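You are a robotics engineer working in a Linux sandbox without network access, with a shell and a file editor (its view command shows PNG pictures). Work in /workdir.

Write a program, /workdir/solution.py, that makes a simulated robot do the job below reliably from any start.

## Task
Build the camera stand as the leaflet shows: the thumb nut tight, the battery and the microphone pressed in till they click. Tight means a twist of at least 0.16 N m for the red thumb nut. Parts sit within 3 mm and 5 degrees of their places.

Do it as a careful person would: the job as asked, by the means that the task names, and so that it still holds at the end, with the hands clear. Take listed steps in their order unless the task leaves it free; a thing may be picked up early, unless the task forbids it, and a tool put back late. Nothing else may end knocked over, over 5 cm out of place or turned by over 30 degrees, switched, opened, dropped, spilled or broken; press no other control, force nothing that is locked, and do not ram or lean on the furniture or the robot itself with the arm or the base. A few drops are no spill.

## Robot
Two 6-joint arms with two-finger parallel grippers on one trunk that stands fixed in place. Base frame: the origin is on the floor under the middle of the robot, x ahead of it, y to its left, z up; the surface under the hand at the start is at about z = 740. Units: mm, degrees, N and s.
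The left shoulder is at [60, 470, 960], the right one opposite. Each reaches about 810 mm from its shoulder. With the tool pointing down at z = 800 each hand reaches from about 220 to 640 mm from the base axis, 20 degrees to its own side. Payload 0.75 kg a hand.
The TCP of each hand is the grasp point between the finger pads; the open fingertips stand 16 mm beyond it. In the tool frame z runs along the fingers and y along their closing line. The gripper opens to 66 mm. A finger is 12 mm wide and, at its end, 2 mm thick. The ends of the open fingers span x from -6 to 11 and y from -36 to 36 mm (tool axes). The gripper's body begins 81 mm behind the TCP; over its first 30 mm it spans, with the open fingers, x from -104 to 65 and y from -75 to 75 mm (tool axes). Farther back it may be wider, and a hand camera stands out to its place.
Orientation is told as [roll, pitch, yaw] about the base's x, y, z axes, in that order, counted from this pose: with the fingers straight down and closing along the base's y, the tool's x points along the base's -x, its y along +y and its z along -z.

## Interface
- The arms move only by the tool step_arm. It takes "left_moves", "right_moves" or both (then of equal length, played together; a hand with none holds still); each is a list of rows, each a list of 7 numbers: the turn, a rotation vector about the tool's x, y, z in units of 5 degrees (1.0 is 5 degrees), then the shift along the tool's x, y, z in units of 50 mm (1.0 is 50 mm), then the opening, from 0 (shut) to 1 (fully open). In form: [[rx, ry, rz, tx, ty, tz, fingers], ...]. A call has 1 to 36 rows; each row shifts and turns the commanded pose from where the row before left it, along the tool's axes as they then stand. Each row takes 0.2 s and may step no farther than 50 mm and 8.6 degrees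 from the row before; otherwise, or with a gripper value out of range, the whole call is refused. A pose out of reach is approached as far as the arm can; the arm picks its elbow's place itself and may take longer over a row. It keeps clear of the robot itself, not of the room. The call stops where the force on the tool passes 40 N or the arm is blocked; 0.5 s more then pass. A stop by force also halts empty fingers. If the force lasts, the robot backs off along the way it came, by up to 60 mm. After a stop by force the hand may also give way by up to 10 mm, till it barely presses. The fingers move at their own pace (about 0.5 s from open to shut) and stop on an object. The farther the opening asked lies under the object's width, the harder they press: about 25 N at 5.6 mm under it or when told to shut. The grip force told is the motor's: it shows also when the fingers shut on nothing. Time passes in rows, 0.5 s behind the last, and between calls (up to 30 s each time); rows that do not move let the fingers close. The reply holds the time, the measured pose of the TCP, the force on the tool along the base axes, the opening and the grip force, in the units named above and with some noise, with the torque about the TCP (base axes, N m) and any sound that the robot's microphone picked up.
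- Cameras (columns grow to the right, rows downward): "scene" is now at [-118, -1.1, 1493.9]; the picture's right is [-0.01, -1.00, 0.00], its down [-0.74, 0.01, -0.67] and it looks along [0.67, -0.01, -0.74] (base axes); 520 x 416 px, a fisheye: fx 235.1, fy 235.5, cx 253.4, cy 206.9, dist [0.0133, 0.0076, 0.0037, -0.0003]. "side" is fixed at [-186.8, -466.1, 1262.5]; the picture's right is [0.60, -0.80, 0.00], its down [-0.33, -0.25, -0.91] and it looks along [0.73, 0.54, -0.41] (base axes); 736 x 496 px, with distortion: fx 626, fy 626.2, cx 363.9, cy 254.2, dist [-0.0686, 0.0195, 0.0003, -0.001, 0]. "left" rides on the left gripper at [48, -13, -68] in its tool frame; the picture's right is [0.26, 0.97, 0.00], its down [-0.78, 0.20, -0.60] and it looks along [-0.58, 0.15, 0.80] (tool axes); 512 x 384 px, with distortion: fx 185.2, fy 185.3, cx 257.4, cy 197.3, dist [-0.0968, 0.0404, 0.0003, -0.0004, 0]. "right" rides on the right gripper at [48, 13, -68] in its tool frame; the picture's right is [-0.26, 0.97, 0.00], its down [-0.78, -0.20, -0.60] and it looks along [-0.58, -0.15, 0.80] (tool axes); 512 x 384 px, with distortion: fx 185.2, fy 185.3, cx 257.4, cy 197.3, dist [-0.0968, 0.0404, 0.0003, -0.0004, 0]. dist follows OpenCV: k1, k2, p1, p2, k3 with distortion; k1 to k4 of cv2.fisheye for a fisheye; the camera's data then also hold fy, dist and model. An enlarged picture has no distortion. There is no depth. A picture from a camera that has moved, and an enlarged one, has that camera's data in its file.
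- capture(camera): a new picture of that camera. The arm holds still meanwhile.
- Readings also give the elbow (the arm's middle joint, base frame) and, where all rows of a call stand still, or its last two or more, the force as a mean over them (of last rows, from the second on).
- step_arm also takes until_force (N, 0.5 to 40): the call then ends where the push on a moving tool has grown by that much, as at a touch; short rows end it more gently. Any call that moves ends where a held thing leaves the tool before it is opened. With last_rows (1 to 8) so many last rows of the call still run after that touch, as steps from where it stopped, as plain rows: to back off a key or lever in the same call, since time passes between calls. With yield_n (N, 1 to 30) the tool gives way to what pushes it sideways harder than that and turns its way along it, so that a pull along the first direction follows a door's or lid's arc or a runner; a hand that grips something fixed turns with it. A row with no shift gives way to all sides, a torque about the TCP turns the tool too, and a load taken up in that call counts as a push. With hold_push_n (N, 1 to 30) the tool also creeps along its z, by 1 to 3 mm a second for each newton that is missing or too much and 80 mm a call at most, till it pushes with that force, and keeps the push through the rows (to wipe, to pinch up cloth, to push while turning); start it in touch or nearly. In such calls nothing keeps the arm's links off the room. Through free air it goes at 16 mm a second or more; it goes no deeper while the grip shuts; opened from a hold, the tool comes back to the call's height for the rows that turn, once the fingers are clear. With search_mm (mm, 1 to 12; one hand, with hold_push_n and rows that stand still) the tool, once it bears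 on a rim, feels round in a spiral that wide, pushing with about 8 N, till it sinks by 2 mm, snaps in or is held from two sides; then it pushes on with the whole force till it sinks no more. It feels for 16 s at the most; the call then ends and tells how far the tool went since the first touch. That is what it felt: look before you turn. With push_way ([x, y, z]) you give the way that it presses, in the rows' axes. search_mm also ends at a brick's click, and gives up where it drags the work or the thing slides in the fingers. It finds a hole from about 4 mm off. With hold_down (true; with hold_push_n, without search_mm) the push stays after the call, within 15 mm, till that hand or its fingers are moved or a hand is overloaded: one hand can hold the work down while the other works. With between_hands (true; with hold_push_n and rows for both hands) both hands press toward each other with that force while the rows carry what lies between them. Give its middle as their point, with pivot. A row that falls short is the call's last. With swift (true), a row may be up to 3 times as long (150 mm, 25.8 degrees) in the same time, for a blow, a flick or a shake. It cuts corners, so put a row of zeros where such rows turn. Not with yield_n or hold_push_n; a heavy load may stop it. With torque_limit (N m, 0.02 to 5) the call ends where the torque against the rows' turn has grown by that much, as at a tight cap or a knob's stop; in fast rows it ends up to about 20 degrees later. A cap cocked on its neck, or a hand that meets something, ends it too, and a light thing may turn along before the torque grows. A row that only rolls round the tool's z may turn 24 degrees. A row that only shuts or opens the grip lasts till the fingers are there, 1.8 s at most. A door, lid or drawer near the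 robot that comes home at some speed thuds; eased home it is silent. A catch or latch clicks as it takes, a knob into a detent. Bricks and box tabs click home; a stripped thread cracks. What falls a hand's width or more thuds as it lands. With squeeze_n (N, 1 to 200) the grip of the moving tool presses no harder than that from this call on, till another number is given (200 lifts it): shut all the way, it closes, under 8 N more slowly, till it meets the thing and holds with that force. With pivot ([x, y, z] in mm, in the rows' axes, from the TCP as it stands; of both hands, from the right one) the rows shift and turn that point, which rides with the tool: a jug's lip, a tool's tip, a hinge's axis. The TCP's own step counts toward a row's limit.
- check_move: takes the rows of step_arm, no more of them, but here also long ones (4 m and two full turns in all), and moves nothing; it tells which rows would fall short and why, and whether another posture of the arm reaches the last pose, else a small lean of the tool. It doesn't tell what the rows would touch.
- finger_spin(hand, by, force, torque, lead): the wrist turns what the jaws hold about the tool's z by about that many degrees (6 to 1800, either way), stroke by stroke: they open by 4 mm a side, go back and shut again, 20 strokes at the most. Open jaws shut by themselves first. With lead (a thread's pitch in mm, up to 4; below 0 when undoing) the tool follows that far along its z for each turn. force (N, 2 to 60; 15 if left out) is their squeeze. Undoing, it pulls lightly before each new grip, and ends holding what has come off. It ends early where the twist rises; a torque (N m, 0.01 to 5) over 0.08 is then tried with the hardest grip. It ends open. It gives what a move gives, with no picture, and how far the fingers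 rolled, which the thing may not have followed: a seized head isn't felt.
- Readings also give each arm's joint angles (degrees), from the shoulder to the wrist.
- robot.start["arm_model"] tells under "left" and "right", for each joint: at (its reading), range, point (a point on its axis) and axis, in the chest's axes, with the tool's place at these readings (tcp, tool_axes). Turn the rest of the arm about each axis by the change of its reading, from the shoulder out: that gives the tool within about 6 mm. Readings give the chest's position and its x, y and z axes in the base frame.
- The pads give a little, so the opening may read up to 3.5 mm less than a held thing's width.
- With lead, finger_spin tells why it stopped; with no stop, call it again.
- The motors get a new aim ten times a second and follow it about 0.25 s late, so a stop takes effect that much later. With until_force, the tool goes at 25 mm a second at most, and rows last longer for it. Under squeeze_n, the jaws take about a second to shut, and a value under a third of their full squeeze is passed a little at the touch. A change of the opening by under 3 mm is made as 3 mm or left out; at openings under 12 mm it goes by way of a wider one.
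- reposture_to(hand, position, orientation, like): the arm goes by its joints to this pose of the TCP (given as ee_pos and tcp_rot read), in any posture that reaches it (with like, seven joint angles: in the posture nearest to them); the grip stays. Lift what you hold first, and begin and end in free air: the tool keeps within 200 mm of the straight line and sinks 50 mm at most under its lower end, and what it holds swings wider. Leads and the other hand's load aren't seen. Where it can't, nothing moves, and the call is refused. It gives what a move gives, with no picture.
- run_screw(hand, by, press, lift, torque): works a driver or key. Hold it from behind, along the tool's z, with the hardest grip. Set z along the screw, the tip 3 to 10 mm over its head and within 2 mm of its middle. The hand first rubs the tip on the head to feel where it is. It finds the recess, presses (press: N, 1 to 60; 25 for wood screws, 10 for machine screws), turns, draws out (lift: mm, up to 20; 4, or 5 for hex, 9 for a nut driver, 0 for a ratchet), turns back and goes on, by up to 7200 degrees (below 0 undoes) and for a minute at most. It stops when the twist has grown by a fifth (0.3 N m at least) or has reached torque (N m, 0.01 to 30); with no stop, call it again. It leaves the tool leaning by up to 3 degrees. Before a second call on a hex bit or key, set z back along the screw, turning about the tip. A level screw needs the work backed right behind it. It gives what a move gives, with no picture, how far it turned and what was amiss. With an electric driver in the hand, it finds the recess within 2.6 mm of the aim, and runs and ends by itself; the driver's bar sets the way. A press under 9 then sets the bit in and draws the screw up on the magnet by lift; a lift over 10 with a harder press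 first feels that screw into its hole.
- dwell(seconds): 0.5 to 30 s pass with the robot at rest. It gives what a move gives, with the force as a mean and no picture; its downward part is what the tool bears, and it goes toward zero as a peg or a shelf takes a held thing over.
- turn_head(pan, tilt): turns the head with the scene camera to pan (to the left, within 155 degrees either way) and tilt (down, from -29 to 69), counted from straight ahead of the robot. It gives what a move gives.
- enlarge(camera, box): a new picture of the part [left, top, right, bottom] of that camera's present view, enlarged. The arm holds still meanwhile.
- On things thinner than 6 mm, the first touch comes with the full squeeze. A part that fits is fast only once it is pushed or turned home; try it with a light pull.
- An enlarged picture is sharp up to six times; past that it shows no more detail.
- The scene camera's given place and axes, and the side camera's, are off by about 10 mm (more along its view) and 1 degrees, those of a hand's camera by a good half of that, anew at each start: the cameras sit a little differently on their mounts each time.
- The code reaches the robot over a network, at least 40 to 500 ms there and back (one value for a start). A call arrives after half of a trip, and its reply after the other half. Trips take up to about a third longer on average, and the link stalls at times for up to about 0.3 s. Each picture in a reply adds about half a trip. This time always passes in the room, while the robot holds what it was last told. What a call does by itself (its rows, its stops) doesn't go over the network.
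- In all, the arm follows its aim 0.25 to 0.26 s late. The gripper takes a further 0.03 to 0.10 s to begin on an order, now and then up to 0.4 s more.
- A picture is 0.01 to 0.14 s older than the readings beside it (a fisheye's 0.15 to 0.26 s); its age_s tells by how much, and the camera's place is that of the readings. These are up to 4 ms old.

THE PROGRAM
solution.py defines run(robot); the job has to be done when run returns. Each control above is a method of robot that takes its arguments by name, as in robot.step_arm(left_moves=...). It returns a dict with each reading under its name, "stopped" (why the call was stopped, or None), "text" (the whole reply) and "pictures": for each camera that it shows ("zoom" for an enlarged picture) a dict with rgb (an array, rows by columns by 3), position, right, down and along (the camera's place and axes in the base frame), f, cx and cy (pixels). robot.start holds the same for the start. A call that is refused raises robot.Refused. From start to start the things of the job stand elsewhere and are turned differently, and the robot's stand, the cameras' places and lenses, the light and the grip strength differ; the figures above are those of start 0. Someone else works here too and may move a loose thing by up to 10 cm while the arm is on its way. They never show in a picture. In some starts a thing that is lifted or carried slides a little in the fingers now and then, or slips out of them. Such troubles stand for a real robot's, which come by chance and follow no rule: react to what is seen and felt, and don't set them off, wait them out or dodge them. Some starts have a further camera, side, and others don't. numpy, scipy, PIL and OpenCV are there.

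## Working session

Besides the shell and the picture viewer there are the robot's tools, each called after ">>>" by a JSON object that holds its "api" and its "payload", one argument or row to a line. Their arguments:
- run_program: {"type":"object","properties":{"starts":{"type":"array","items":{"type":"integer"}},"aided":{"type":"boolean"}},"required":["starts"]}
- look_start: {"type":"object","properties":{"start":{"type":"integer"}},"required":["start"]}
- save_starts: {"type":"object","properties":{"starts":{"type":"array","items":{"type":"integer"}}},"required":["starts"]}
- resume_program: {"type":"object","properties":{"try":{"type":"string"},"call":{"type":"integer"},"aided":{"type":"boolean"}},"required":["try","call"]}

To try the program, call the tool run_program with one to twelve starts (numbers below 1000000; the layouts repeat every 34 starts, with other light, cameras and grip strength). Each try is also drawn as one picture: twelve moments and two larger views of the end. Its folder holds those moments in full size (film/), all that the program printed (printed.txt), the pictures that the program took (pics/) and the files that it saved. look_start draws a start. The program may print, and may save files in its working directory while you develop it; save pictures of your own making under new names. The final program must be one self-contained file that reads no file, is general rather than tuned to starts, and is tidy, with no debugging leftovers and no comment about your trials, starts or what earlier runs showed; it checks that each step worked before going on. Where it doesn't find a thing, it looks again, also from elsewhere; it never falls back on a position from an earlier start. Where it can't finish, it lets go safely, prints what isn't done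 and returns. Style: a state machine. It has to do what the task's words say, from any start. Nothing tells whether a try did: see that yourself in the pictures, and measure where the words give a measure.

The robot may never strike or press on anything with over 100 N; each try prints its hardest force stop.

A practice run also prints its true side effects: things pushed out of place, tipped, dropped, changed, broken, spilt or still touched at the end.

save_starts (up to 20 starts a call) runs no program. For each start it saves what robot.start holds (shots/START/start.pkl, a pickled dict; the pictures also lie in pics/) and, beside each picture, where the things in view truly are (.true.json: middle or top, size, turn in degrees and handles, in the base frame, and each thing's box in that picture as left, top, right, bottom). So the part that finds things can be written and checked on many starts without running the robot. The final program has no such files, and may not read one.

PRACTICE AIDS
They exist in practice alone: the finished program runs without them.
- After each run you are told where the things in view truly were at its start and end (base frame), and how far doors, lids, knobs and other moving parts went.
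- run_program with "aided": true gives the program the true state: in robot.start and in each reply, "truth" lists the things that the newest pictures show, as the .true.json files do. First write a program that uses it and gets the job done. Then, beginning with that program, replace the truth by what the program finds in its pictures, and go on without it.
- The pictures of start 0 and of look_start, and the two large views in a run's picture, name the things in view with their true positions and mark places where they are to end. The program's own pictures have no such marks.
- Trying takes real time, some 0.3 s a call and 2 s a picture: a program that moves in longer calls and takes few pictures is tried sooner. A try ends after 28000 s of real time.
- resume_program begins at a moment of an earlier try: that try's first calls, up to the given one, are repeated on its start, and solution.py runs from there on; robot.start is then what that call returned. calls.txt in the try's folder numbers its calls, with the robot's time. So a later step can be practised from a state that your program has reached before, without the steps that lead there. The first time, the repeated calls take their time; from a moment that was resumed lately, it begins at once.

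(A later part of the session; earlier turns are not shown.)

```bash
cd /workdir && cat src/40_vision.py src/50_find.py
```

```text
# ---------------------------------------------------------------- fitting meshes to pictures

def lookup(image, u, v):
    """Interpolated values of an image at arrays of columns and rows."""
    shape = np.shape(u)
    u, v = (np.asarray(a, np.float32).reshape(-1, shape[-1]) for a in (u, v))
    values = cv2.remap(image, u, v, cv2.INTER_LINEAR, borderMode=cv2.BORDER_REPLICATE)
    return values.reshape(shape + image.shape[2:])


def ramp(x, zero, one):
    return np.clip((x - zero) / (one - zero), 0, 1)


def colour_maps(rgb):
    """How well each pixel agrees with each of the kit's colours, after a white balance on the table."""
    image = cv2.GaussianBlur(rgb.astype(np.float32), (0, 0), 0.8)
    pale = image.min(2)
    white = np.median(image[pale >= np.percentile(pale, 85)], 0)
    white = np.clip(white / white.mean(), 0.88, 1.12) * max(white.mean(), 130)
    hue, saturation, value = cv2.split(cv2.cvtColor((image / white).astype(np.float32), cv2.COLOR_RGB2HSV))
    saturation = saturation * value / (value + 0.08)

    def tint(middle, half, least):
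        off = np.abs((hue - middle + 180) % 360 - 180)
        return ramp(off, half + 6, half) * ramp(saturation, 0.6 * least, least)

    plain = ramp(saturation, 0.34, 0.22)
    black = ramp(saturation, 0.45, 0.3) * ramp(value, 0.6, 0.3)
    green, blue = tint(135, 30, 0.22), tint(195, 10, 0.4)
    steel = np.maximum(plain * ramp(value, 0.15, 0.45), 0.5 * np.maximum(black, green))
    return np.array([tint(42, 9, 0.3), green, black, plain * ramp(value, 0.8, 0.92), tint(0, 8, 0.5), tint(26, 8, 0.45),
                     blue, steel, (1 - blue) * (1 - green) * ramp(value, 0.95, 0.7), tint(228, 16, 0.4)], np.float32)


def camera_pose(picture):
    U, _, V = np.linalg.svd(np.c_[picture["right"], picture["down"], picture["along"]])
    return frame(U @ V, picture["position"])


class View:
    """An undistorted picture, with the best known pose of its camera."""

    def __init__(self, picture, pose, nodes=()):
        self.rgb = picture["rgb"]
        self.f, self.centre = picture["f"], np.array([picture["cx"], picture["cy"]]) - 0.5
        self.size = np.array(self.rgb.shape[1::-1])
        self.pose, self.nodes = pose, nodes
        self.hidden = np.zeros(self.rgb.shape[:2], np.uint8)
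        tone = cv2.GaussianBlur(np.sqrt(self.rgb.astype(np.float32) + 12) * 16, (0, 0), 0.9)
        self.dx = cv2.Sobel(tone, cv2.CV_32F, 1, 0, scale=0.125)
        self.dy = cv2.Sobel(tone, cv2.CV_32F, 0, 1, scale=0.125)
        self.grain = max(1.2, 2.5 * float(np.median(np.linalg.norm(self.dx, axis=2))))
        self.maps = {}

    def colours(self):
        return colour_maps(self.rgb)

    def pixels(self, local):
        return local[..., :2] / np.maximum(local[..., 2:], 1.0) * self.f + self.centre

    def project(self, points):
        return self.pixels(apply(inv(self.pose), points))

    def rays(self, uv):
        """Directions, in the camera's axes, through these pixels."""
        xy = (np.asarray(uv, float) - self.centre) / self.f
        return np.concatenate([xy, np.ones(xy.shape[:-1] + (1,))], -1)

    def on_plane(self, uv, z):
        rays = self.rays(uv) @ self.pose[:3, :3].T
        return self.pose[:3, 3] + rays * (z - self.pose[2, 3]) / np.minimum(rays[..., 2:], -1e-3)

    def shows(self, uv, margin=3):
        inside = np.all((uv > margin) & (uv < self.size - 1 - margin), -1)
        ij = np.clip(uv + 0.5, 0, self.size - 1).astype(int)
        return inside & (self.hidden[ij[..., 1], ij[..., 0]] == 0)

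    def values(self, maps, layers, uv, elsewhere=0.0):
        """Values of a stack of maps at these pixels."""
        u, v = (np.clip(uv[..., k] + 0.5, 0, self.size[k] - 1).astype(int) for k in range(2))
        return np.where(self.shows(uv, 0), maps[layers, v, u], elsewhere)

    def unblocked(self, points, bodies):
        """Which of these points no body hides."""
        to_camera = inv(self.pose)
        local = apply(to_camera, points)
        depth = cast(local, [(b.mesh, to_camera @ b.pose) for b in bodies])[0]
        return (depth > 1 - 0.5 / np.maximum(local[:, 2], 1)) & (local[:, 2] > 25)

    def cover(self, mesh, pose, margin):
        """Masks out what a roughly known thing near the camera hides."""
        quads = apply(inv(self.pose) @ pose, mesh.quads)
        mask = np.zeros_like(self.hidden)
        for quad in quads[quads[:, :, 2].max(1) > 1]:
            cv2.fillConvexPoly(mask, np.clip(self.pixels(quad), -20000, 20000).astype(np.int32), 1)
        self.hidden |= cv2.dilate(mask, np.ones((2 * int(margin) + 1,) * 2, np.uint8))

    def looking_for(self, part, bodies):
        """A copy that is blind to the edges of these bodies, and to cloth that may lie over the part."""
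        known = np.zeros_like(self.hidden)
        for body in bodies:
            outline = Outline(self, body, bodies, np.zeros(3), 5000)
            run = 2 * outline.normal[:, ::-1] * [1, -1]
            strokes = np.round(np.stack([outline.uv - run, outline.uv + run], 1)).astype(np.int32)
            cv2.polylines(known, list(strokes), False, 1, 2)
        view = copy.copy(self)
        view.colours, view.maps = self.colours, {}
        view.dx, view.dy = (np.where(known[..., None], 0, d).astype(np.float32) for d in (self.dx, self.dy))
        cloth = self.colours[[colour for colour in (ORANGE, NAVY) if colour != part.colour]].max(0) > 0.6
        cloth = cv2.morphologyEx(cloth.astype(np.uint8), cv2.MORPH_CLOSE, np.ones((7, 7), np.uint8))
        count, labels, stats, _ = cv2.connectedComponentsWithStats(cv2.morphologyEx(cloth, cv2.MORPH_OPEN, np.ones((7, 7))))
        view.hidden = self.hidden | ((stats[:, cv2.CC_STAT_AREA] > 4000) & (np.arange(count) > 0))[labels]
        return view

    def strength(self, across, along):
        g = np.maximum(np.linalg.norm(across, axis=-1) - np.linalg.norm(along, axis=-1), 0)
        return g * g / (g * g + (2 * self.grain) ** 2), g

    def edge_maps(self, reach):
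        """For eight directions, how strong an edge lies within about reach pixels."""
        if reach not in self.maps:
            if reach == 0:
                turns = [(np.float32(np.cos(a)), np.float32(np.sin(a))) for a in np.arange(8) * np.pi / 8]
                maps = [self.strength(c * self.dx + s * self.dy, 1.5 * (c * self.dy - s * self.dx))[0]
                        * (cv2.dilate(self.hidden, np.ones((3, 3), np.uint8)) == 0) for c, s in turns]
            else:
                kernel = cv2.getStructuringElement(cv2.MORPH_ELLIPSE, (reach | 1,) * 2)
                maps = [cv2.GaussianBlur(cv2.dilate(cv2.GaussianBlur(m, (0, 0), 1.0), kernel), (0, 0), 0.6 * reach)
                        for m in self.edge_maps(0)]
            self.maps[reach] = np.array(maps, np.float32)
        return self.maps[reach]


class Body:
    """A mesh at a pose. In a fit it moves with the sum of the twists that nodes names."""

    def __init__(self, mesh, pose, nodes=(), fitted=True):
        self.mesh, self.pose, self.nodes, self.fitted = mesh, pose, nodes, fitted


def scenery(bodies):
    """The bodies of a dict as things that only hide others."""
    return [Body(body.mesh, body.pose, fitted=False) for body in bodies.values()]


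class Outline:
    """Points on the edges of one body that one view shows, and how they move with a twist."""

    def __init__(self, view, body, others, centre, count, whole=False):
        mesh, to_camera = body.mesh, inv(view.pose)
        T = to_camera @ body.pose
        facing = np.sum(apply(T, mesh.quads[:, 0]) * (mesh.normals @ T[:3, :3].T), 1) < 0
        first, second = facing[mesh.sides].T
        edges = np.flatnonzero((first != second) | (mesh.sharp & first))
        ends = apply(T, mesh.ends[edges])
        steps = np.ceil(np.linalg.norm(ends[:, 1] - ends[:, 0], axis=1) / 0.7).astype(int)
        which = np.repeat(np.arange(len(edges)), steps)
        t = (np.arange(len(which)) - np.repeat(np.cumsum(steps) - steps, steps) + 0.5) / steps[which]
        run = (ends[:, 1] - ends[:, 0])[which]
        points = ends[which, 0] + t[:, None] * run
        uv = view.pixels(points)
        tangent = view.pixels(points + run / steps[which, None]) - uv
        usable = (view.shows(uv) | whole) & (points[:, 2] > 25)
        length = np.cumsum(np.linalg.norm(tangent, axis=1) * usable)
        spacing = max(3.0, length[-1] / count) if len(length) else 3.0
        keep = np.flatnonzero(np.diff(np.floor(length / spacing), prepend=0) > 0)
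        keep = keep[view.unblocked(apply(view.pose, points[keep]), others)]
        self.view, self.body, self.spacing = view, body, spacing
        self.edge, self.t, self.uv = edges[which[keep]], t[keep], uv[keep]
        self.normal = unit(tangent[keep][:, ::-1] * [1, -1])
        points = points[keep]
        self.turn = np.round(np.arctan2(self.normal[:, 1], self.normal[:, 0]) * 8 / np.pi).astype(int) % 8
        self.points = apply(view.pose, points)
        flow = np.zeros((len(keep), 2, 3))
        flow[:, 0, 0] = flow[:, 1, 1] = 1
        flow[:, :, 2] = -points[:, :2] / points[:, 2:]
        flow = (flow * view.f / points[:, 2, None, None]) @ to_camera[:3, :3]
        self.flow = np.concatenate([flow, np.radians(np.cross((self.points - centre)[:, None], flow))], 2)

    def peaks(self, reach):
        """Offsets along the normals at which the picture has edges, and their strengths."""
        view, n = self.view, self.normal
        offsets = np.arange(-reach - 1, reach + 2)
        uv = self.uv[:, None] + offsets[:, None] * n[:, None]
        dx = dy = 0
        for side in (-1.5, 0, 1.5):
            at = uv + side * (n[:, ::-1] * [1, -1])[:, None]
            dx = dx + lookup(view.dx, at[..., 0], at[..., 1]) / 3
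            dy = dy + lookup(view.dy, at[..., 0], at[..., 1]) / 3
        nx, ny = n[:, 0, None, None], n[:, 1, None, None]
        strength, g = view.strength(nx * dx + ny * dy, nx * dy - ny * dx)
        before, middle, after = g[:, :-2], g[:, 1:-1], g[:, 2:]
        top = (middle > before) & (middle >= after) & view.shows(uv[:, 1:-1], 1)
        fraction = 0.5 * (before - after) / np.minimum(before - 2 * middle + after, -1e-6)
        strength = strength[:, 1:-1] * top * (middle / (middle + 15)) ** 0.3
        best = np.argsort(-strength, 1)[:, :6]
        return (np.take_along_axis(offsets[1:-1] + fraction * top, best, 1), np.take_along_axis(strength, best, 1))


class Fit:
    """Moves bodies and cameras, within a prior, until the meshes' edges lie on the pictures' edges."""

    def __init__(self, views, bodies, priors, centre, count=350):
        self.views, self.bodies, self.centre, self.count = views, bodies, np.array(centre, float), count
        self.slots = {name: slice(6 * i, 6 * i + 6) for i, name in enumerate(priors)}
        self.prior = np.zeros((6 * len(priors),) * 2)
        for name, covariance in priors.items():
            self.prior[self.slots[name], self.slots[name]] = covariance + np.eye(6) * 1e-8
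        self.things = views + bodies
        self.start = [thing.pose for thing in self.things]
        self.x, self.covariance = np.zeros(len(self.prior)), self.prior
        self.support = {}

    def mixer(self, nodes):
        M = np.zeros((6, len(self.x)))
        for name in nodes:
            if name in self.slots:
                M[:, self.slots[name]] += np.eye(6)
        return M

    def motion(self, name):
        return twist(self.x[self.slots[name]], self.centre)

    def set(self, x):
        self.x = x
        for thing, pose in zip(self.things, self.start):
            for name in reversed(thing.nodes):
                if name in self.slots:
                    pose = self.motion(name) @ pose
            thing.pose = pose

    def outlines(self, count, moving=None):
        found = []
        for view in self.views:
            for body in self.bodies:
                M = self.mixer(body.nodes) - self.mixer(view.nodes)
                if body.fitted and (M if moving is None else M[:, self.slots[moving]]).any():
                    outline = Outline(view, body, self.bodies, self.centre, count)
                    if len(outline.uv) > 3:
                        outline.flow = outline.flow @ M
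                        found.append(outline)
        return found

    def search(self, name, tries=1500):
        """Coarse-to-fine random search of one twist's prior; gives a few distinct best guesses."""
        outlines, slot = self.outlines(self.count // 3, name), self.slots[name]
        if not outlines:
            return [self.x]
        rng = np.random.default_rng(0)
        root = np.linalg.cholesky(self.prior[slot, slot])
        flows = [(o.flow[:, :, slot] @ root).astype(np.float32) for o in outlines]
        blur = max(np.sqrt(np.mean(np.sum(flow ** 2, (1, 2)))) for flow in flows)
        start = np.linalg.solve(root, self.x[slot])
        z, scale = start[None], 1.2
        while True:
            reach = int(np.clip(2 ** np.round(np.log2(blur * scale / 3)), 1, 16))
            noise = scale * rng.standard_normal((tries, 6))
            noise[:len(z)] = 0
            z = z[np.arange(tries) % len(z)] + noise
            moves = (z - start).astype(np.float32)
            score = -0.5 * np.sum(z * z, 1) * (0.6 if reach < 3 else 0.15)
            for o, flow in zip(outlines, flows):
                u, v = (np.clip(o.uv[:, k] + 0.5 + moves @ flow[:, k].T, 0, o.view.size[k] - 1).astype(int)
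                        for k in range(2))
                score += o.view.edge_maps(reach)[o.turn, v, u].sum(1) * min(o.spacing, 12) / 8
            z = z[np.argsort(-score)]
            if blur * scale < 2.5:
                break
            z, scale = z[:40], scale * 0.6
        across = np.concatenate([np.einsum("nk,nkp->np", o.normal, flow) for o, flow in zip(outlines, flows)])
        best = [z[0]]
        for guess in z[1:300]:
            if len(best) < 3 and min(np.sqrt(np.mean((across @ (guess - b)) ** 2)) for b in best) > 2.5:
                best.append(guess)
        guesses = np.tile(self.x, (len(best), 1))
        guesses[:, slot] = np.array(best) @ root.T
        return guesses

    def refine(self, widths):
        """Matches edges within ever narrower widths (pixels); gives a score of the result."""
        outlines = self.outlines(self.count)
        self.support = {}
        if not outlines:
            return 0.0
        J = np.concatenate([np.einsum("nk,nkp->np", o.normal, o.flow) for o in outlines])
        offset, strength = (np.concatenate(a) for a in zip(*[o.peaks(int(2.5 * widths[0]) + 2) for o in outlines]))
        worth = np.concatenate([np.full(len(o.uv), min(o.spacing, 12) / 12) for o in outlines])
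        stiffness, step = np.linalg.inv(self.prior), np.zeros(len(self.x))
        for width in np.repeat(widths, 3):
            miss = offset - (J @ step)[:, None]
            match = strength * np.exp(-0.5 * (miss / width) ** 2)
            weight = match / (match.sum(1, keepdims=True) + 0.12) * worth[:, None] / max(width, 1.0) ** 2
            H = J.T @ (J * weight.sum(1)[:, None]) + stiffness
            step = step + np.linalg.solve(H, J.T @ np.sum(weight * miss, 1) - stiffness @ (self.x + step))
        self.set(self.x + step)
        self.covariance = np.linalg.inv(H)
        hits = np.minimum(1.5 * np.max(strength * np.exp(-0.5 * (miss / 1.2) ** 2), 1), 1)
        for o, part in zip(outlines, np.split(hits, np.cumsum([len(o.uv) for o in outlines]))):
            self.support[o.view, o.body] = (part.sum() * o.spacing, len(part) * o.spacing)
        return float(np.sum(hits * worth)) - 0.5 * self.x @ stiffness @ self.x

    def solve(self, *searched):
        """Searches for the named twists one after the other, and refines all together."""
        for name in searched:
            results = []
            for guess in self.search(name):
                self.set(guess)
                results.append((self.refine((3.0, 2.0, 1.4)), self.x))
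            self.set(max(results, key=lambda result: result[0])[1])
        self.refine((2.0, 1.4, 1.0))
        self.refine((1.2, 0.8))
        return self

    def found(self, name):
        """A twist that was fitted, and its covariance."""
        return self.x[self.slots[name]], self.covariance[self.slots[name], self.slots[name]]

    def matched(self, body=None, view=None):
        """The share of a body's visible edges that lie on an edge, and their length in pixels."""
        found = [s for (v, b), s in self.support.items() if body in (None, b) and view in (None, v)]
        hit, length = np.sum(found, 0) if found else (0.0, 0.0)
        return hit / max(length, 1.0), hit


# ---------------------------------------------------------------- finding things

BOARD = Body(board_mesh(), np.eye(4))
TABLE = 740.0
ZONE = (-240, 280, -540, 540)


def find_board(view):
    """Moves a view from the base frame into the board's frame; tells whether it shows the board."""
    green = cv2.morphologyEx((view.colours[GREEN] > 0.5).astype(np.uint8), cv2.MORPH_OPEN, np.ones((2, 2), np.uint8))
    joined = cv2.morphologyEx(green, cv2.MORPH_CLOSE, np.ones((9, 9), np.uint8))
    count, labels, stats, _ = cv2.connectedComponentsWithStats(joined)
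    if count < 2:
        return False
    rows, columns = np.nonzero(labels == 1 + np.argmax(stats[1:, cv2.CC_STAT_AREA]))
    points = view.on_plane(np.c_[columns, rows], TABLE + MAT)[:, :2].astype(np.float32)
    (x, y), (a, b), yaw = cv2.minAreaRect(points)
    yaw = (yaw + (90 if a > b else 0) + 90) % 180 - 90
    view.pose = inv(frame(rot_z(yaw), (x, y, TABLE))) @ view.pose
    view.nodes = ("scene",)
    fit = Fit([view], [BOARD], {"scene": spread(15, 1.5)}, np.zeros(3), count=700).solve("scene")
    return fit.matched()[0] > 0.4


def likelihood(part, pose):
    """Less than 1 for a pose that the part would hardly keep, or that reaches into the board's fittings."""
    points = apply(pose, part.skin)
    inside = np.mean(points[:, 2] < ground(points) - 2)
    lean = np.abs(angle_between(pose[2, :3], UP) - np.degrees(np.arccos(part.ups[:part.steady, 2]))).min()
    return ramp(inside, 0.5, 0.2) * (1 - 0.15 * ramp(lean, 12, 40) - 0.3 * ramp(lean, 60, 75) * part.round)


def rough_guesses(part, view, zone):
    """Slides the part's resting poses over the table; gives (score, pose) where they suit the picture."""
    step = 4.0 + part.radius / 30
    spots = np.stack(np.meshgrid(np.arange(*zone[:2], step), np.arange(*zone[2:], step), [0.0]), -1).reshape(-1, 3)
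    spots = spots[(spots[:, 0] < 175) | (np.abs(spots[:, 1]) > 260) | (spots[:, 0] < 205) & (np.abs(spots[:, 1]) > 140)]
    spots[:, 2] = floor(spots)
    to_camera = inv(view.pose)
    local = apply(to_camera, spots + min(part.anchor[2], 15) * UP)
    uv = view.pixels(local)
    scale = view.f / np.median(local[view.shows(uv), 2]) if view.shows(uv).any() else 1.0
    if part.colour == STEEL:
        lure = cv2.blur(view.edge_maps(0).max(0), (int(scale * min(part.radius, 70) * 2) + 1,) * 2) * 6
    else:
        lure = cv2.blur(view.colours[part.colour], (int(scale * 24) + 1,) * 2)
    if part.colour == ORANGE:
        lure *= ramp(cv2.blur(view.colours[ORANGE], (int(scale * 110) + 1,) * 2), 0.6, 0.35)
    keep = (view.values(lure[None], 0, uv) > 0.2) & (local[:, 2] > 60)
    spots, local = spots[keep], local[keep]
    cells = np.unique(np.round(local[:, :2] / local[:, 2:] / 0.4), axis=0, return_inverse=True)[1].ravel()
    found = []
    for cell in np.unique(cells):
        here = spots[cells == cell]
        middle = here.mean(0)
        middle[2] = floor(middle)
        moves = ((here - middle) @ to_camera[:3, :3].T).astype(np.float32)[:, None]
        reach = int(np.clip(2 ** np.round(np.log2(view.f / apply(to_camera, middle)[2] * step * 0.8)), 2, 16))
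        edges = view.edge_maps(reach) - 0.5 * view.edge_maps(reach).mean(0)
        for up in part.ups:
            for yaw in part.yaws(up, 360 / np.ceil(part.radius * 0.7)):
                body = Body(part.mesh, part.lying(up, yaw, *middle[:2]))
                outline = Outline(view, body, [body], middle, 60, whole=True)
                dabs = apply(body.pose, part.dabs)
                seen = np.flatnonzero(view.unblocked(dabs, [body]))[::2]
                if len(outline.points) < 10 or len(seen) < 5:
                    continue
                at = view.pixels(apply(to_camera, dabs[seen]).astype(np.float32) + moves)
                colour = view.values(view.colours, part.dab_colours[seen], at, 0.3).mean(1)
                good = np.flatnonzero(colour >= 0.6 * colour.max())
                at = view.pixels(apply(to_camera, outline.points).astype(np.float32) + moves[good])
                score = (view.values(edges, outline.turn, at, 0.1).mean(1) + 0.1) * colour[good]
                for _ in range(3):
                    best = np.argmax(score)
                    pose = shift(*(here[good[best]] - middle)) @ body.pose
                    found.append((score[best] * likelihood(part, pose), pose))
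                    score[np.linalg.norm(here[good] - here[good[best]], axis=1) < 30] = 0
    return found


def colour_match(part, pose, views, others):
    """How well the colours agree where the part shows, and the largest share of it that one view shows."""
    body, dabs = Body(part.mesh, pose), apply(pose, part.dabs)
    values, colours, halo, share = [np.zeros(0)], [np.zeros(0, int)], [0.0], 0.0
    for view in views:
        uv = view.project(dabs)
        facing = view.unblocked(dabs, [body])
        seen = facing & view.shows(uv) & view.unblocked(dabs, others)
        values.append(view.values(view.colours, part.dab_colours[seen], uv[seen]))
        colours.append(part.dab_colours[seen])
        share = max(share, seen.sum() / max(facing.sum(), 1))
        if part.colour in (RED, ORANGE, BLUE):
            rim = cv2.convexHull(uv.astype(np.float32))[:, 0]
            halo.append(view.values(view.colours, part.colour, rim + 0.4 * (rim - rim.mean(0))).mean())
    values, colours = np.concatenate(values), np.concatenate(colours)
    if not len(values):
        return 0.0, 0.0
    return np.average(values, weights=np.bincount(colours)[colours] ** -0.5) * (1 - max(halo)), share


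def set_down(part, pose, eye):
    """Slides a pose along the line of sight till the part rests on the table or the board."""
    ray = part.middle(pose) - eye
    for _ in range(2):
        points = apply(pose, part.skin)
        pose = shift(*(ray / ray[2] * np.quantile(floor(points) - points[:, 2], 0.995))) @ pose
    return pose


def label_up(part, pose, views, others):
    """Turns the battery's pose about its long axis so that its z points out of the printed side."""
    patch = np.array(list(itertools.product(np.linspace(-17, 17, 40), np.linspace(-5, 5, 12), [26.2])))
    poses = [pose @ twist(np.array([0, 0, 0, 90.0 * k, 0, 0]), part.anchor) for k in range(4)]
    ink = np.zeros(4)
    for k, turned in enumerate(poses):
        points, contrasts = apply(turned, patch), []
        for view in views:
            uv = view.project(points)
            red, green, blue = lookup(view.rgb, *uv.T).astype(float).T
            seen = view.shows(uv) & view.unblocked(points, others) & (red > green) & (red > blue)
            if seen.mean() > 0.6 and angle_between(turned[:3, 2], view.pose[:3, 3] - points[0]) < 65:
                contrasts.append(1 - np.percentile(red[seen], 8) / np.percentile(red[seen], 70))
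        ink[k] = (np.mean(contrasts) if contrasts else 0.14) + 0.03 * turned[2, 2]
    return poses[np.argmax(ink)]


def weigh(part, pose, views, others, doubt):
    """Fits the part near pose; gives how well it then suits the pictures (0 to 1), and its pose."""
    views = [view for view in views if view.shows(view.project(apply(pose, part.dabs))).mean() > 0.2]
    body = Body(part.mesh, pose, ("part",))
    fit = Fit(views, [body] + others, {"part": doubt}, part.middle(pose), count=160).solve("part")
    colour, share = colour_match(part, body.pose, views, others)
    return fit.matched(body)[0] * colour * min(1.0, share / 0.5), body.pose


def find(part, views, others, zone=ZONE, barred=()):
    """Looks for a part anywhere in a zone; gives how well the best guess suits the pictures, and its pose."""
    guesses = sorted((g for view in views for g in rough_guesses(part, view, zone)), key=lambda g: -g[0])
    tried, results = [], [(0.0, None)]
    for score, pose in guesses:
        near = [p for p in tried if np.linalg.norm(part.middle(p) - part.middle(pose)) < 20]
        if len(tried) == 12 or score < 0.45 * guesses[0][0]:
            break
        if len(near) > 5 or any(gap(p, part.nearest_twin(pose, p))[1] < 25 for p in near) \
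                or any(np.linalg.norm(part.middle(pose) - spot) < 25 for spot in barred):
            continue
        tried.append(pose)
        score, pose = weigh(part, pose, views, others, spread((4, 4, 3), min(10.0, 400 / part.radius)))
        if views[0].nodes == ("scene",):
            pose = set_down(part, pose, views[0].pose[:3, 3])
        results.append((score * likelihood(part, pose), pose))
    score, pose = max(results, key=lambda result: result[0])
    if pose is not None and part.name == "battery":
        pose = label_up(part, pose, views, others)
    return score, pose
```

```bash
cd /workdir && cat src/60_arm.py
```

```text
# ---------------------------------------------------------------- the arms
# Joints: waist, shoulder, elbow, forearm roll, wrist pitch, wrist roll.

UPPER_ARM, FOREARM, HAND = 305.85, 300.0, 199.72
TOOL_AXES = np.array([[0, 0, 1.0], [0, 1, 0], [-1, 0, 0]])
JOINT_RANGE = np.array([[-60, -90, 30, -150, 14, -168], [130, 64, 160, 150, 118, 168]], float)
STIFFNESS = np.array([43, 265, 227, 20, 37, 10.4])
# How far a joint trails its aim: by friction, by friction per metre of lever, and by sag per metre of lever.
DRAG = np.array([0.11, 0.02, 0.02, 0.06, 0.1, 0.07])
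LOAD_DRAG = np.array([0, 1.5, 0.85, 0, 0, 0])
SAG = np.array([0, 2.6, 1.6, 7.2, 0.8, 0])
# How exactly a joint makes a small step, and the errors of a pose that weigh alike.
STEP_SCATTER = np.array([0.09, 0.2, 0.12])
TOLERANCE = np.array([0.4, 0.4, 1.0, 0.55, 0.55, 0.55])
# The motors ignore turns of the tool below about half a degree, so every other row rolls by this much.
FLICK = np.array([0, 0, 0, 0, 0, 0.8])
FULL_OPENING = 66.0
PINCH = np.array([3.5, 0.0, 8.0])


class Setback(Exception):
    """A step did not work out; the job goes on from a fresh look at the table."""


class Linkage:
    """The nominal geometry of one arm, in the base frame."""

    def __init__(self, side):
        self.signs = np.array([side, 1, 1, side, 1, side])
        self.shoulder = np.array([60.0, -470.0 * side, 960.0])

    def links(self, q):
        """Elbow, wrist and tool pose."""
        q = np.asarray(q, float) * self.signs
        waist = rot_z(q[..., 0])
        elbow = self.shoulder + UPPER_ARM * (waist @ rot_y(q[..., 1] - 78.77))[..., 0]
        forearm = waist @ rot_y(q[..., 1] + q[..., 2] - 90)
        wrist = elbow + FOREARM * forearm[..., 0]
        R = forearm @ rot_x(q[..., 3]) @ rot_y(q[..., 4]) @ rot_x(q[..., 5]) @ TOOL_AXES
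        return elbow, wrist, frame(R, wrist + HAND * R[..., 2])

    def forward(self, q):
        return self.links(q)[2]

    def inverse(self, T):
        """Joints for a tool pose, elbow up; the arm is nearly straight where the pose is too far off."""
        x, y, z = np.moveaxis(T[..., :3, 3] - HAND * T[..., :3, 2] - self.shoulder, -1, 0)
        out = np.hypot(x, y)
        bend = np.arccos(np.clip((out ** 2 + z ** 2 - UPPER_ARM ** 2 - FOREARM ** 2) / (2 * UPPER_ARM * FOREARM),
                                 -1, 0.997))
        rise = np.arctan2(z, out) + np.arctan2(FOREARM * np.sin(bend), UPPER_ARM + FOREARM * np.cos(bend))
        waist, bend, rise = np.degrees([np.arctan2(y, x), bend, rise])
        M = np.swapaxes(rot_z(waist) @ rot_y(bend - rise), -1, -2) @ T[..., :3, :3] @ TOOL_AXES.T
        wrist = np.degrees([np.arctan2(M[..., 1, 0], -M[..., 2, 0]), np.arccos(np.clip(M[..., 0, 0], -1, 1)),
                            np.arctan2(M[..., 0, 1], M[..., 0, 2])])
        return np.stack([waist, 78.77 - rise, bend + 11.23, *wrist], -1) * self.signs

    def rates(self, q, point):
        """Metres that a point of the tool moves, along x, y and z, per radian of each joint."""
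        T = self.forward(np.asarray(q)[..., None, :] + 0.01 * np.r_[np.zeros((1, 6)), np.eye(6)])
        places = T[..., :3, :3] @ np.asarray(point, float) + T[..., :3, 3]
        return (places[..., 1:, :] - places[..., :1, :]) / np.radians(10)

    def levers(self, q):
        """The levers with which the hand's weight acts on the joints."""
        return self.rates(q, (0, 0, -130))[..., 2]


class Calibration:
    """A Kalman estimate of where the tool truly is in the world, given the joint readings.

    Its errors: joint offsets, joint sag, a twist of the arm's foot, and a rest that holds only nearby.
    """
    NEARBY = np.array([1.5, 1.5, 1.5, 0.5, 0.5, 0.5])

    def __init__(self, linkage):
        self.linkage, self.base = linkage, np.eye(4)
        self.errors = np.zeros(24)
        self.doubt = np.diag(np.r_[1, 1, 1.2, 2.5, 2, 1.5, 0, 1, 1, 4, 4, 0, 9, 9, 9, 0.8, 0.8, 0.8, self.NEARBY] ** 2)

    def bias(self, q, errors):
        return errors[:6] + errors[6:12] * self.linkage.levers(q)

    def ends(self, errors):
        return self.base @ twist(errors[12:18], self.linkage.shoulder), twist(errors[18:], np.zeros(3))

    def pose(self, q, errors=None):
        errors = self.errors if errors is None else errors
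        foot, tip = self.ends(errors)
        return foot @ self.linkage.forward(q + self.bias(q, errors)) @ tip

    def joints(self, T, exact=True):
        foot, tip = self.ends(self.errors)
        true = self.linkage.inverse(inv(foot) @ T @ inv(tip))
        q = true - self.errors[:6]
        for _ in range(2 * exact):
            q = true - self.bias(q, self.errors)
        return q

    def forecast(self, q, centre):
        """How the tool's twist about centre depends on the errors, and its covariance."""
        T = self.pose(q)
        H = np.array([twist_between(T, self.pose(q, self.errors + 0.01 * e), centre) for e in np.eye(24)]).T * 100
        return H, H @ self.doubt @ H.T + spread(0.1, 0.03)

    def learn(self, H, before, x, after):
        """Takes in a fit that found the twist x and narrowed its covariance from before to after."""
        gain = self.doubt @ H.T @ np.linalg.inv(before)
        self.errors = self.errors + gain @ x
        self.doubt = self.doubt - gain @ (before - after) @ gain.T

    def moved(self, degrees):
        keep = np.r_[np.ones(18), np.full(6, np.exp(-degrees / 60))]
        self.errors = self.errors * keep
        self.doubt = self.doubt * np.outer(keep, keep)
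        self.doubt[18:, 18:] += np.diag(self.NEARBY ** 2 * (1 - keep[-1] ** 2) + self.NEARBY ** 2 * 0.01)


class Arm:
    """Moves one soft arm to poses in the world, leading its joints by their friction and sag."""

    def __init__(self, rig, name):
        self.rig, self.name, self.side = rig, name, -1 if name == "left" else 1
        self.linkage = Linkage(self.side)
        self.calibration = Calibration(self.linkage)
        self.q, self.trim = None, np.zeros(6)
        self.read(rig.robot.start)
        self.lose_aim()
        self.opening = FULL_OPENING
        self.camera = inv(self.told) @ camera_pose(rig.lens[name])
        self.mount_error = np.eye(4)
        self.parked = False

    def read(self, reply):
        R = Rotation.from_euler("xyz", reply[self.name + "_tcp_rot"], degrees=True).as_matrix()
        self.told = frame(R @ np.diag([-1.0, 1, -1]), reply[self.name + "_ee_pos"])
        self.width, self.force = reply[self.name + "_width"], np.array(reply[self.name + "_force"])
        self.torque = np.array(reply[self.name + "_torque"])
        before, self.q = self.q, self.linkage.inverse(self.told)
        travel = 0.0 if before is None else np.abs(self.q - before).max()
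        if travel > 0.5:
            self.calibration.moved(travel)
            self.trim *= np.exp(-travel / 150)

    @property
    def pose(self):
        return self.calibration.pose(self.q)

    def joints(self, T):
        return self.calibration.joints(T)

    def jacobian(self, point):
        """The twist about a point of the tool per degree of each joint."""
        poses = self.calibration.pose(self.q + 0.01 * np.r_[np.zeros((1, 6)), np.eye(6)])
        return np.array([twist_between(poses[0], T, apply(poses[0], point)) for T in poses[1:]]).T * 100

    def drag(self, q):
        return DRAG + LOAD_DRAG * np.abs(self.linkage.levers(q))

    def at_ease(self, q):
        """The aim that holds the joints at q, with their friction idle."""
        return q + SAG * self.linkage.levers(q) + self.trim

    def strain(self, force, point):
        """How far the joints give when a point of the tool presses with this force."""
        return np.degrees(self.linkage.rates(self.q, point) @ force / STIFFNESS)

    def command(self, aims, **options):
        """Sends the aim through these joint positions."""
        self.rest, rows = np.array(aims[-1]), []
        for T in self.linkage.forward(aims + np.outer(np.arange(len(aims))[::-1] % 2, FLICK)):
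            start = self.aim
            distance, angle = gap(start, T)
            count = int(max(distance / 48, angle / 8.3)) + 1
            for k in range(count):
                following = blend(start, T, (k + 1) / count)
                D, self.aim = inv(self.aim) @ following, following
                rows.append([float(a) for a in (*log_rot(D[:3, :3]) / 5, *D[:3, 3] / 50, self.opening / FULL_OPENING)])
        self.parked = False
        for k in range(0, len(rows), 36):
            reply = self.rig.call("step_arm", **{self.name + "_moves": rows[k:k + 36]}, **options)
            if reply["stopped"]:
                self.lose_aim()
                raise Setback(f"the {self.name} arm was stopped: {reply['stopped']}")

    def lose_aim(self):
        self.rest = self.at_ease(self.q)
        self.aim, self.aim_known = self.linkage.forward(self.rest), False

    def regain_aim(self):
        """Makes the commanded pose known again; needs free air."""
        if not self.aim_known:
            angles = Rotation.from_matrix(self.aim[:3, :3] @ np.diag([-1.0, 1, -1])).as_euler("xyz", degrees=True)
            self.rig.call("reposture_to", hand=self.name, position=self.aim[:3, 3].tolist(),
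                          orientation=angles.tolist(), like=np.insert(self.q, 2, 0).tolist())
            self.aim_known = True

    def follow(self, path, speed=25.0):
        """Moves along joint positions, gently at both ends, by at most about speed mm a row."""
        path = np.vstack([self.q, path])
        places = self.linkage.forward(path)[:, :3, 3]
        steps = np.maximum(np.linalg.norm(np.diff(places, axis=0), axis=1), 4 * np.abs(np.diff(path, axis=0)).max(1))
        along = np.r_[0, np.cumsum(steps + 1e-6)]
        t = np.linspace(0, 1, int(1.5 * along[-1] / speed) + 3)
        path = np.array([np.interp(along[-1] * t * t * (3 - 2 * t), along, joint) for joint in path.T]).T
        way, ways = np.zeros(6), []
        for change in np.diff(path, axis=0):
            way = np.clip(way + change / 0.05, -1, 1)
            ways.append(way)
        path, ways = np.r_[path[1:], path[[-1, -1, -1]]], np.r_[ways, [way, 0 * way, 0 * way]]
        self.command(self.at_ease(path) + ways * self.drag(path))

    def line(self, goal, speed=12.0):
        """Moves the tool straight to a pose."""
        start = self.pose
        distance, angle = gap(start, goal)
        count = int(max(distance / 8, angle / 3)) + 1
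        path = self.joints(np.array([blend(start, goal, (k + 1) / count) for k in range(count)]))
        if np.abs(np.diff(np.vstack([self.q, path]), axis=0)).max() > 45 or path[:, 1].max() > 69:
            raise Setback(f"the {self.name} arm cannot go straight on")
        self.follow(path, speed)

    def error(self, goal, point):
        return twist_between(self.pose, goal, apply(self.pose, point))

    def correction(self, error, point):
        """The joint step that best makes up for an error; it spares the coarse joints where it can."""
        J, wanted, steps = self.jacobian(point) / TOLERANCE[:, None], error / TOLERANCE, []
        for coarse in itertools.product((0, 1), repeat=3):
            step = np.linalg.lstsq(J * np.r_[coarse, 1, 1, 1], wanted, rcond=1e-3)[0] * np.r_[coarse, 1, 1, 1]
            steps.append((np.sum((wanted - J @ step) ** 2) + np.sum((J[:, :3] * STEP_SCATTER * coarse) ** 2), step))
        return min(steps, key=lambda entry: entry[0])[1]

    def nudge(self, step):
        """Turns the joints by a small step: their aim overshoots by their friction and comes back."""
        rest = self.rest + step
        self.command([rest + np.clip(step / 0.05, -1, 1) * self.drag(self.q)] * 2 + [rest] * 2)

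    def settle(self, goal, point=PINCH, slack=1.0):
        """Nudges the joints till a point of the tool, in free air, stands as it would at a nearby pose."""
        for _ in range(8):
            error = self.error(goal, point)
            if np.all(np.abs(error) < slack * TOLERANCE * [1, 1, 1.5, 1.3, 1.3, 1.3]):
                break
            self.nudge(0.8 * self.correction(error, point))
        self.trim = np.clip(self.trim + self.rest - self.at_ease(self.q), -1, 1)

    def move(self, goal, point=PINCH, slack=1.0):
        if np.any(np.abs(self.error(goal, point)) > 3):
            self.line(goal)
        self.settle(goal, point, slack)

    def downward(self, point):
        """The joint step that lowers a point of the tool by a millimetre, and the lead that it takes."""
        step = np.linalg.lstsq(self.jacobian(point), [0, 0, -1, 0, 0, 0], rcond=1e-3)[0]
        return step, np.clip(step / 0.03, -1, 1) * self.drag(self.q)

    def steer(self, error, point):
        """The step of the wrist's joints that makes up for a sideways error."""
        weights = np.array([1, 1, 0, 0.5, 0.5, 1]) / TOLERANCE
        J = self.jacobian(point)[:, 3:] * weights[:, None]
        return np.r_[0, 0, 0, np.linalg.lstsq(J, error * weights, rcond=1e-3)[0]]

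    def ease(self):
        self.command([self.at_ease(self.q)] * 2)

    def grip(self, opening, **options):
        self.opening = float(np.clip(opening, 0, FULL_OPENING))
        self.command([self.rest] * 4, **options)


class Rig:
    """The robot: passes the readings of each call on to the arms, and takes the pictures."""

    def __init__(self, robot):
        self.robot, self.lens, self.clicked = robot, robot.start["pictures"], False
        self.arms = [Arm(self, "left"), Arm(self, "right")]
        self.base, self.scene = np.eye(4), None

    def call(self, control, **arguments):
        try:
            reply = getattr(self.robot, control)(**arguments)
        except self.robot.Refused as refusal:
            raise Setback(f"{control} was refused: {refusal}") from refusal
        for arm in self.arms:
            arm.read(reply)
        heard = [line for line in reply["text"].splitlines() if line.startswith("heard")]
        self.clicked |= any(word in line for line in heard for word in ("snap", "click"))
        return reply

    def face_table(self):
        self.call("turn_head", pan=0, tilt=45)
        self.scene = self.robot.capture(camera="scene")["pictures"]["scene"]

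    def enlarged(self, camera, uv=None):
        """An undistorted picture of what lies at these pixels, or of all that the camera sees."""
        size = np.array(self.lens[camera]["rgb"].shape[1::-1])
        low, high = np.zeros(2), size
        if uv is not None:
            shape = size / size[0] if camera != "scene" else np.ones(2)
            half = shape * np.clip((np.ptp(uv, axis=0) / shape).max(), size[0] / 6, size[1]) / 2
            middle = np.clip((uv.min(0) + uv.max(0)) / 2, half, size - half)
            low, high = middle - half, middle + half
        return self.robot.enlarge(camera=camera, box=[int(a) for a in (*low, *high)])["pictures"]["zoom"]

    def scene_view(self, points):
        """The head camera's view of these points of the world."""
        local = apply(inv(self.base @ camera_pose(self.scene)), points)
        off_axis = np.arctan2(np.linalg.norm(local[:, :2], axis=1), local[:, 2])
        uv = unit(local[:, :2]) * off_axis[:, None] * self.scene["f"] + [self.scene["cx"], self.scene["cy"]]
        picture = self.enlarged("scene", uv)
        return View(picture, self.base @ camera_pose(picture), ("scene",))

    def hand_view(self, arm, points=None):
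        """A hand camera's view of these points of the tool's frame; its pose is in that frame, too."""
        uv = None
        if points is not None:
            lens = self.lens[arm.name]
            local = apply(inv(arm.mount_error @ arm.camera), points)
            uv = local[:, :2] / np.maximum(local[:, 2:], 20) * lens["f"] + [lens["cx"], lens["cy"]]
        picture = self.enlarged(arm.name, uv)
        return View(picture, arm.mount_error @ inv(arm.told) @ camera_pose(picture), ("hand",))
```

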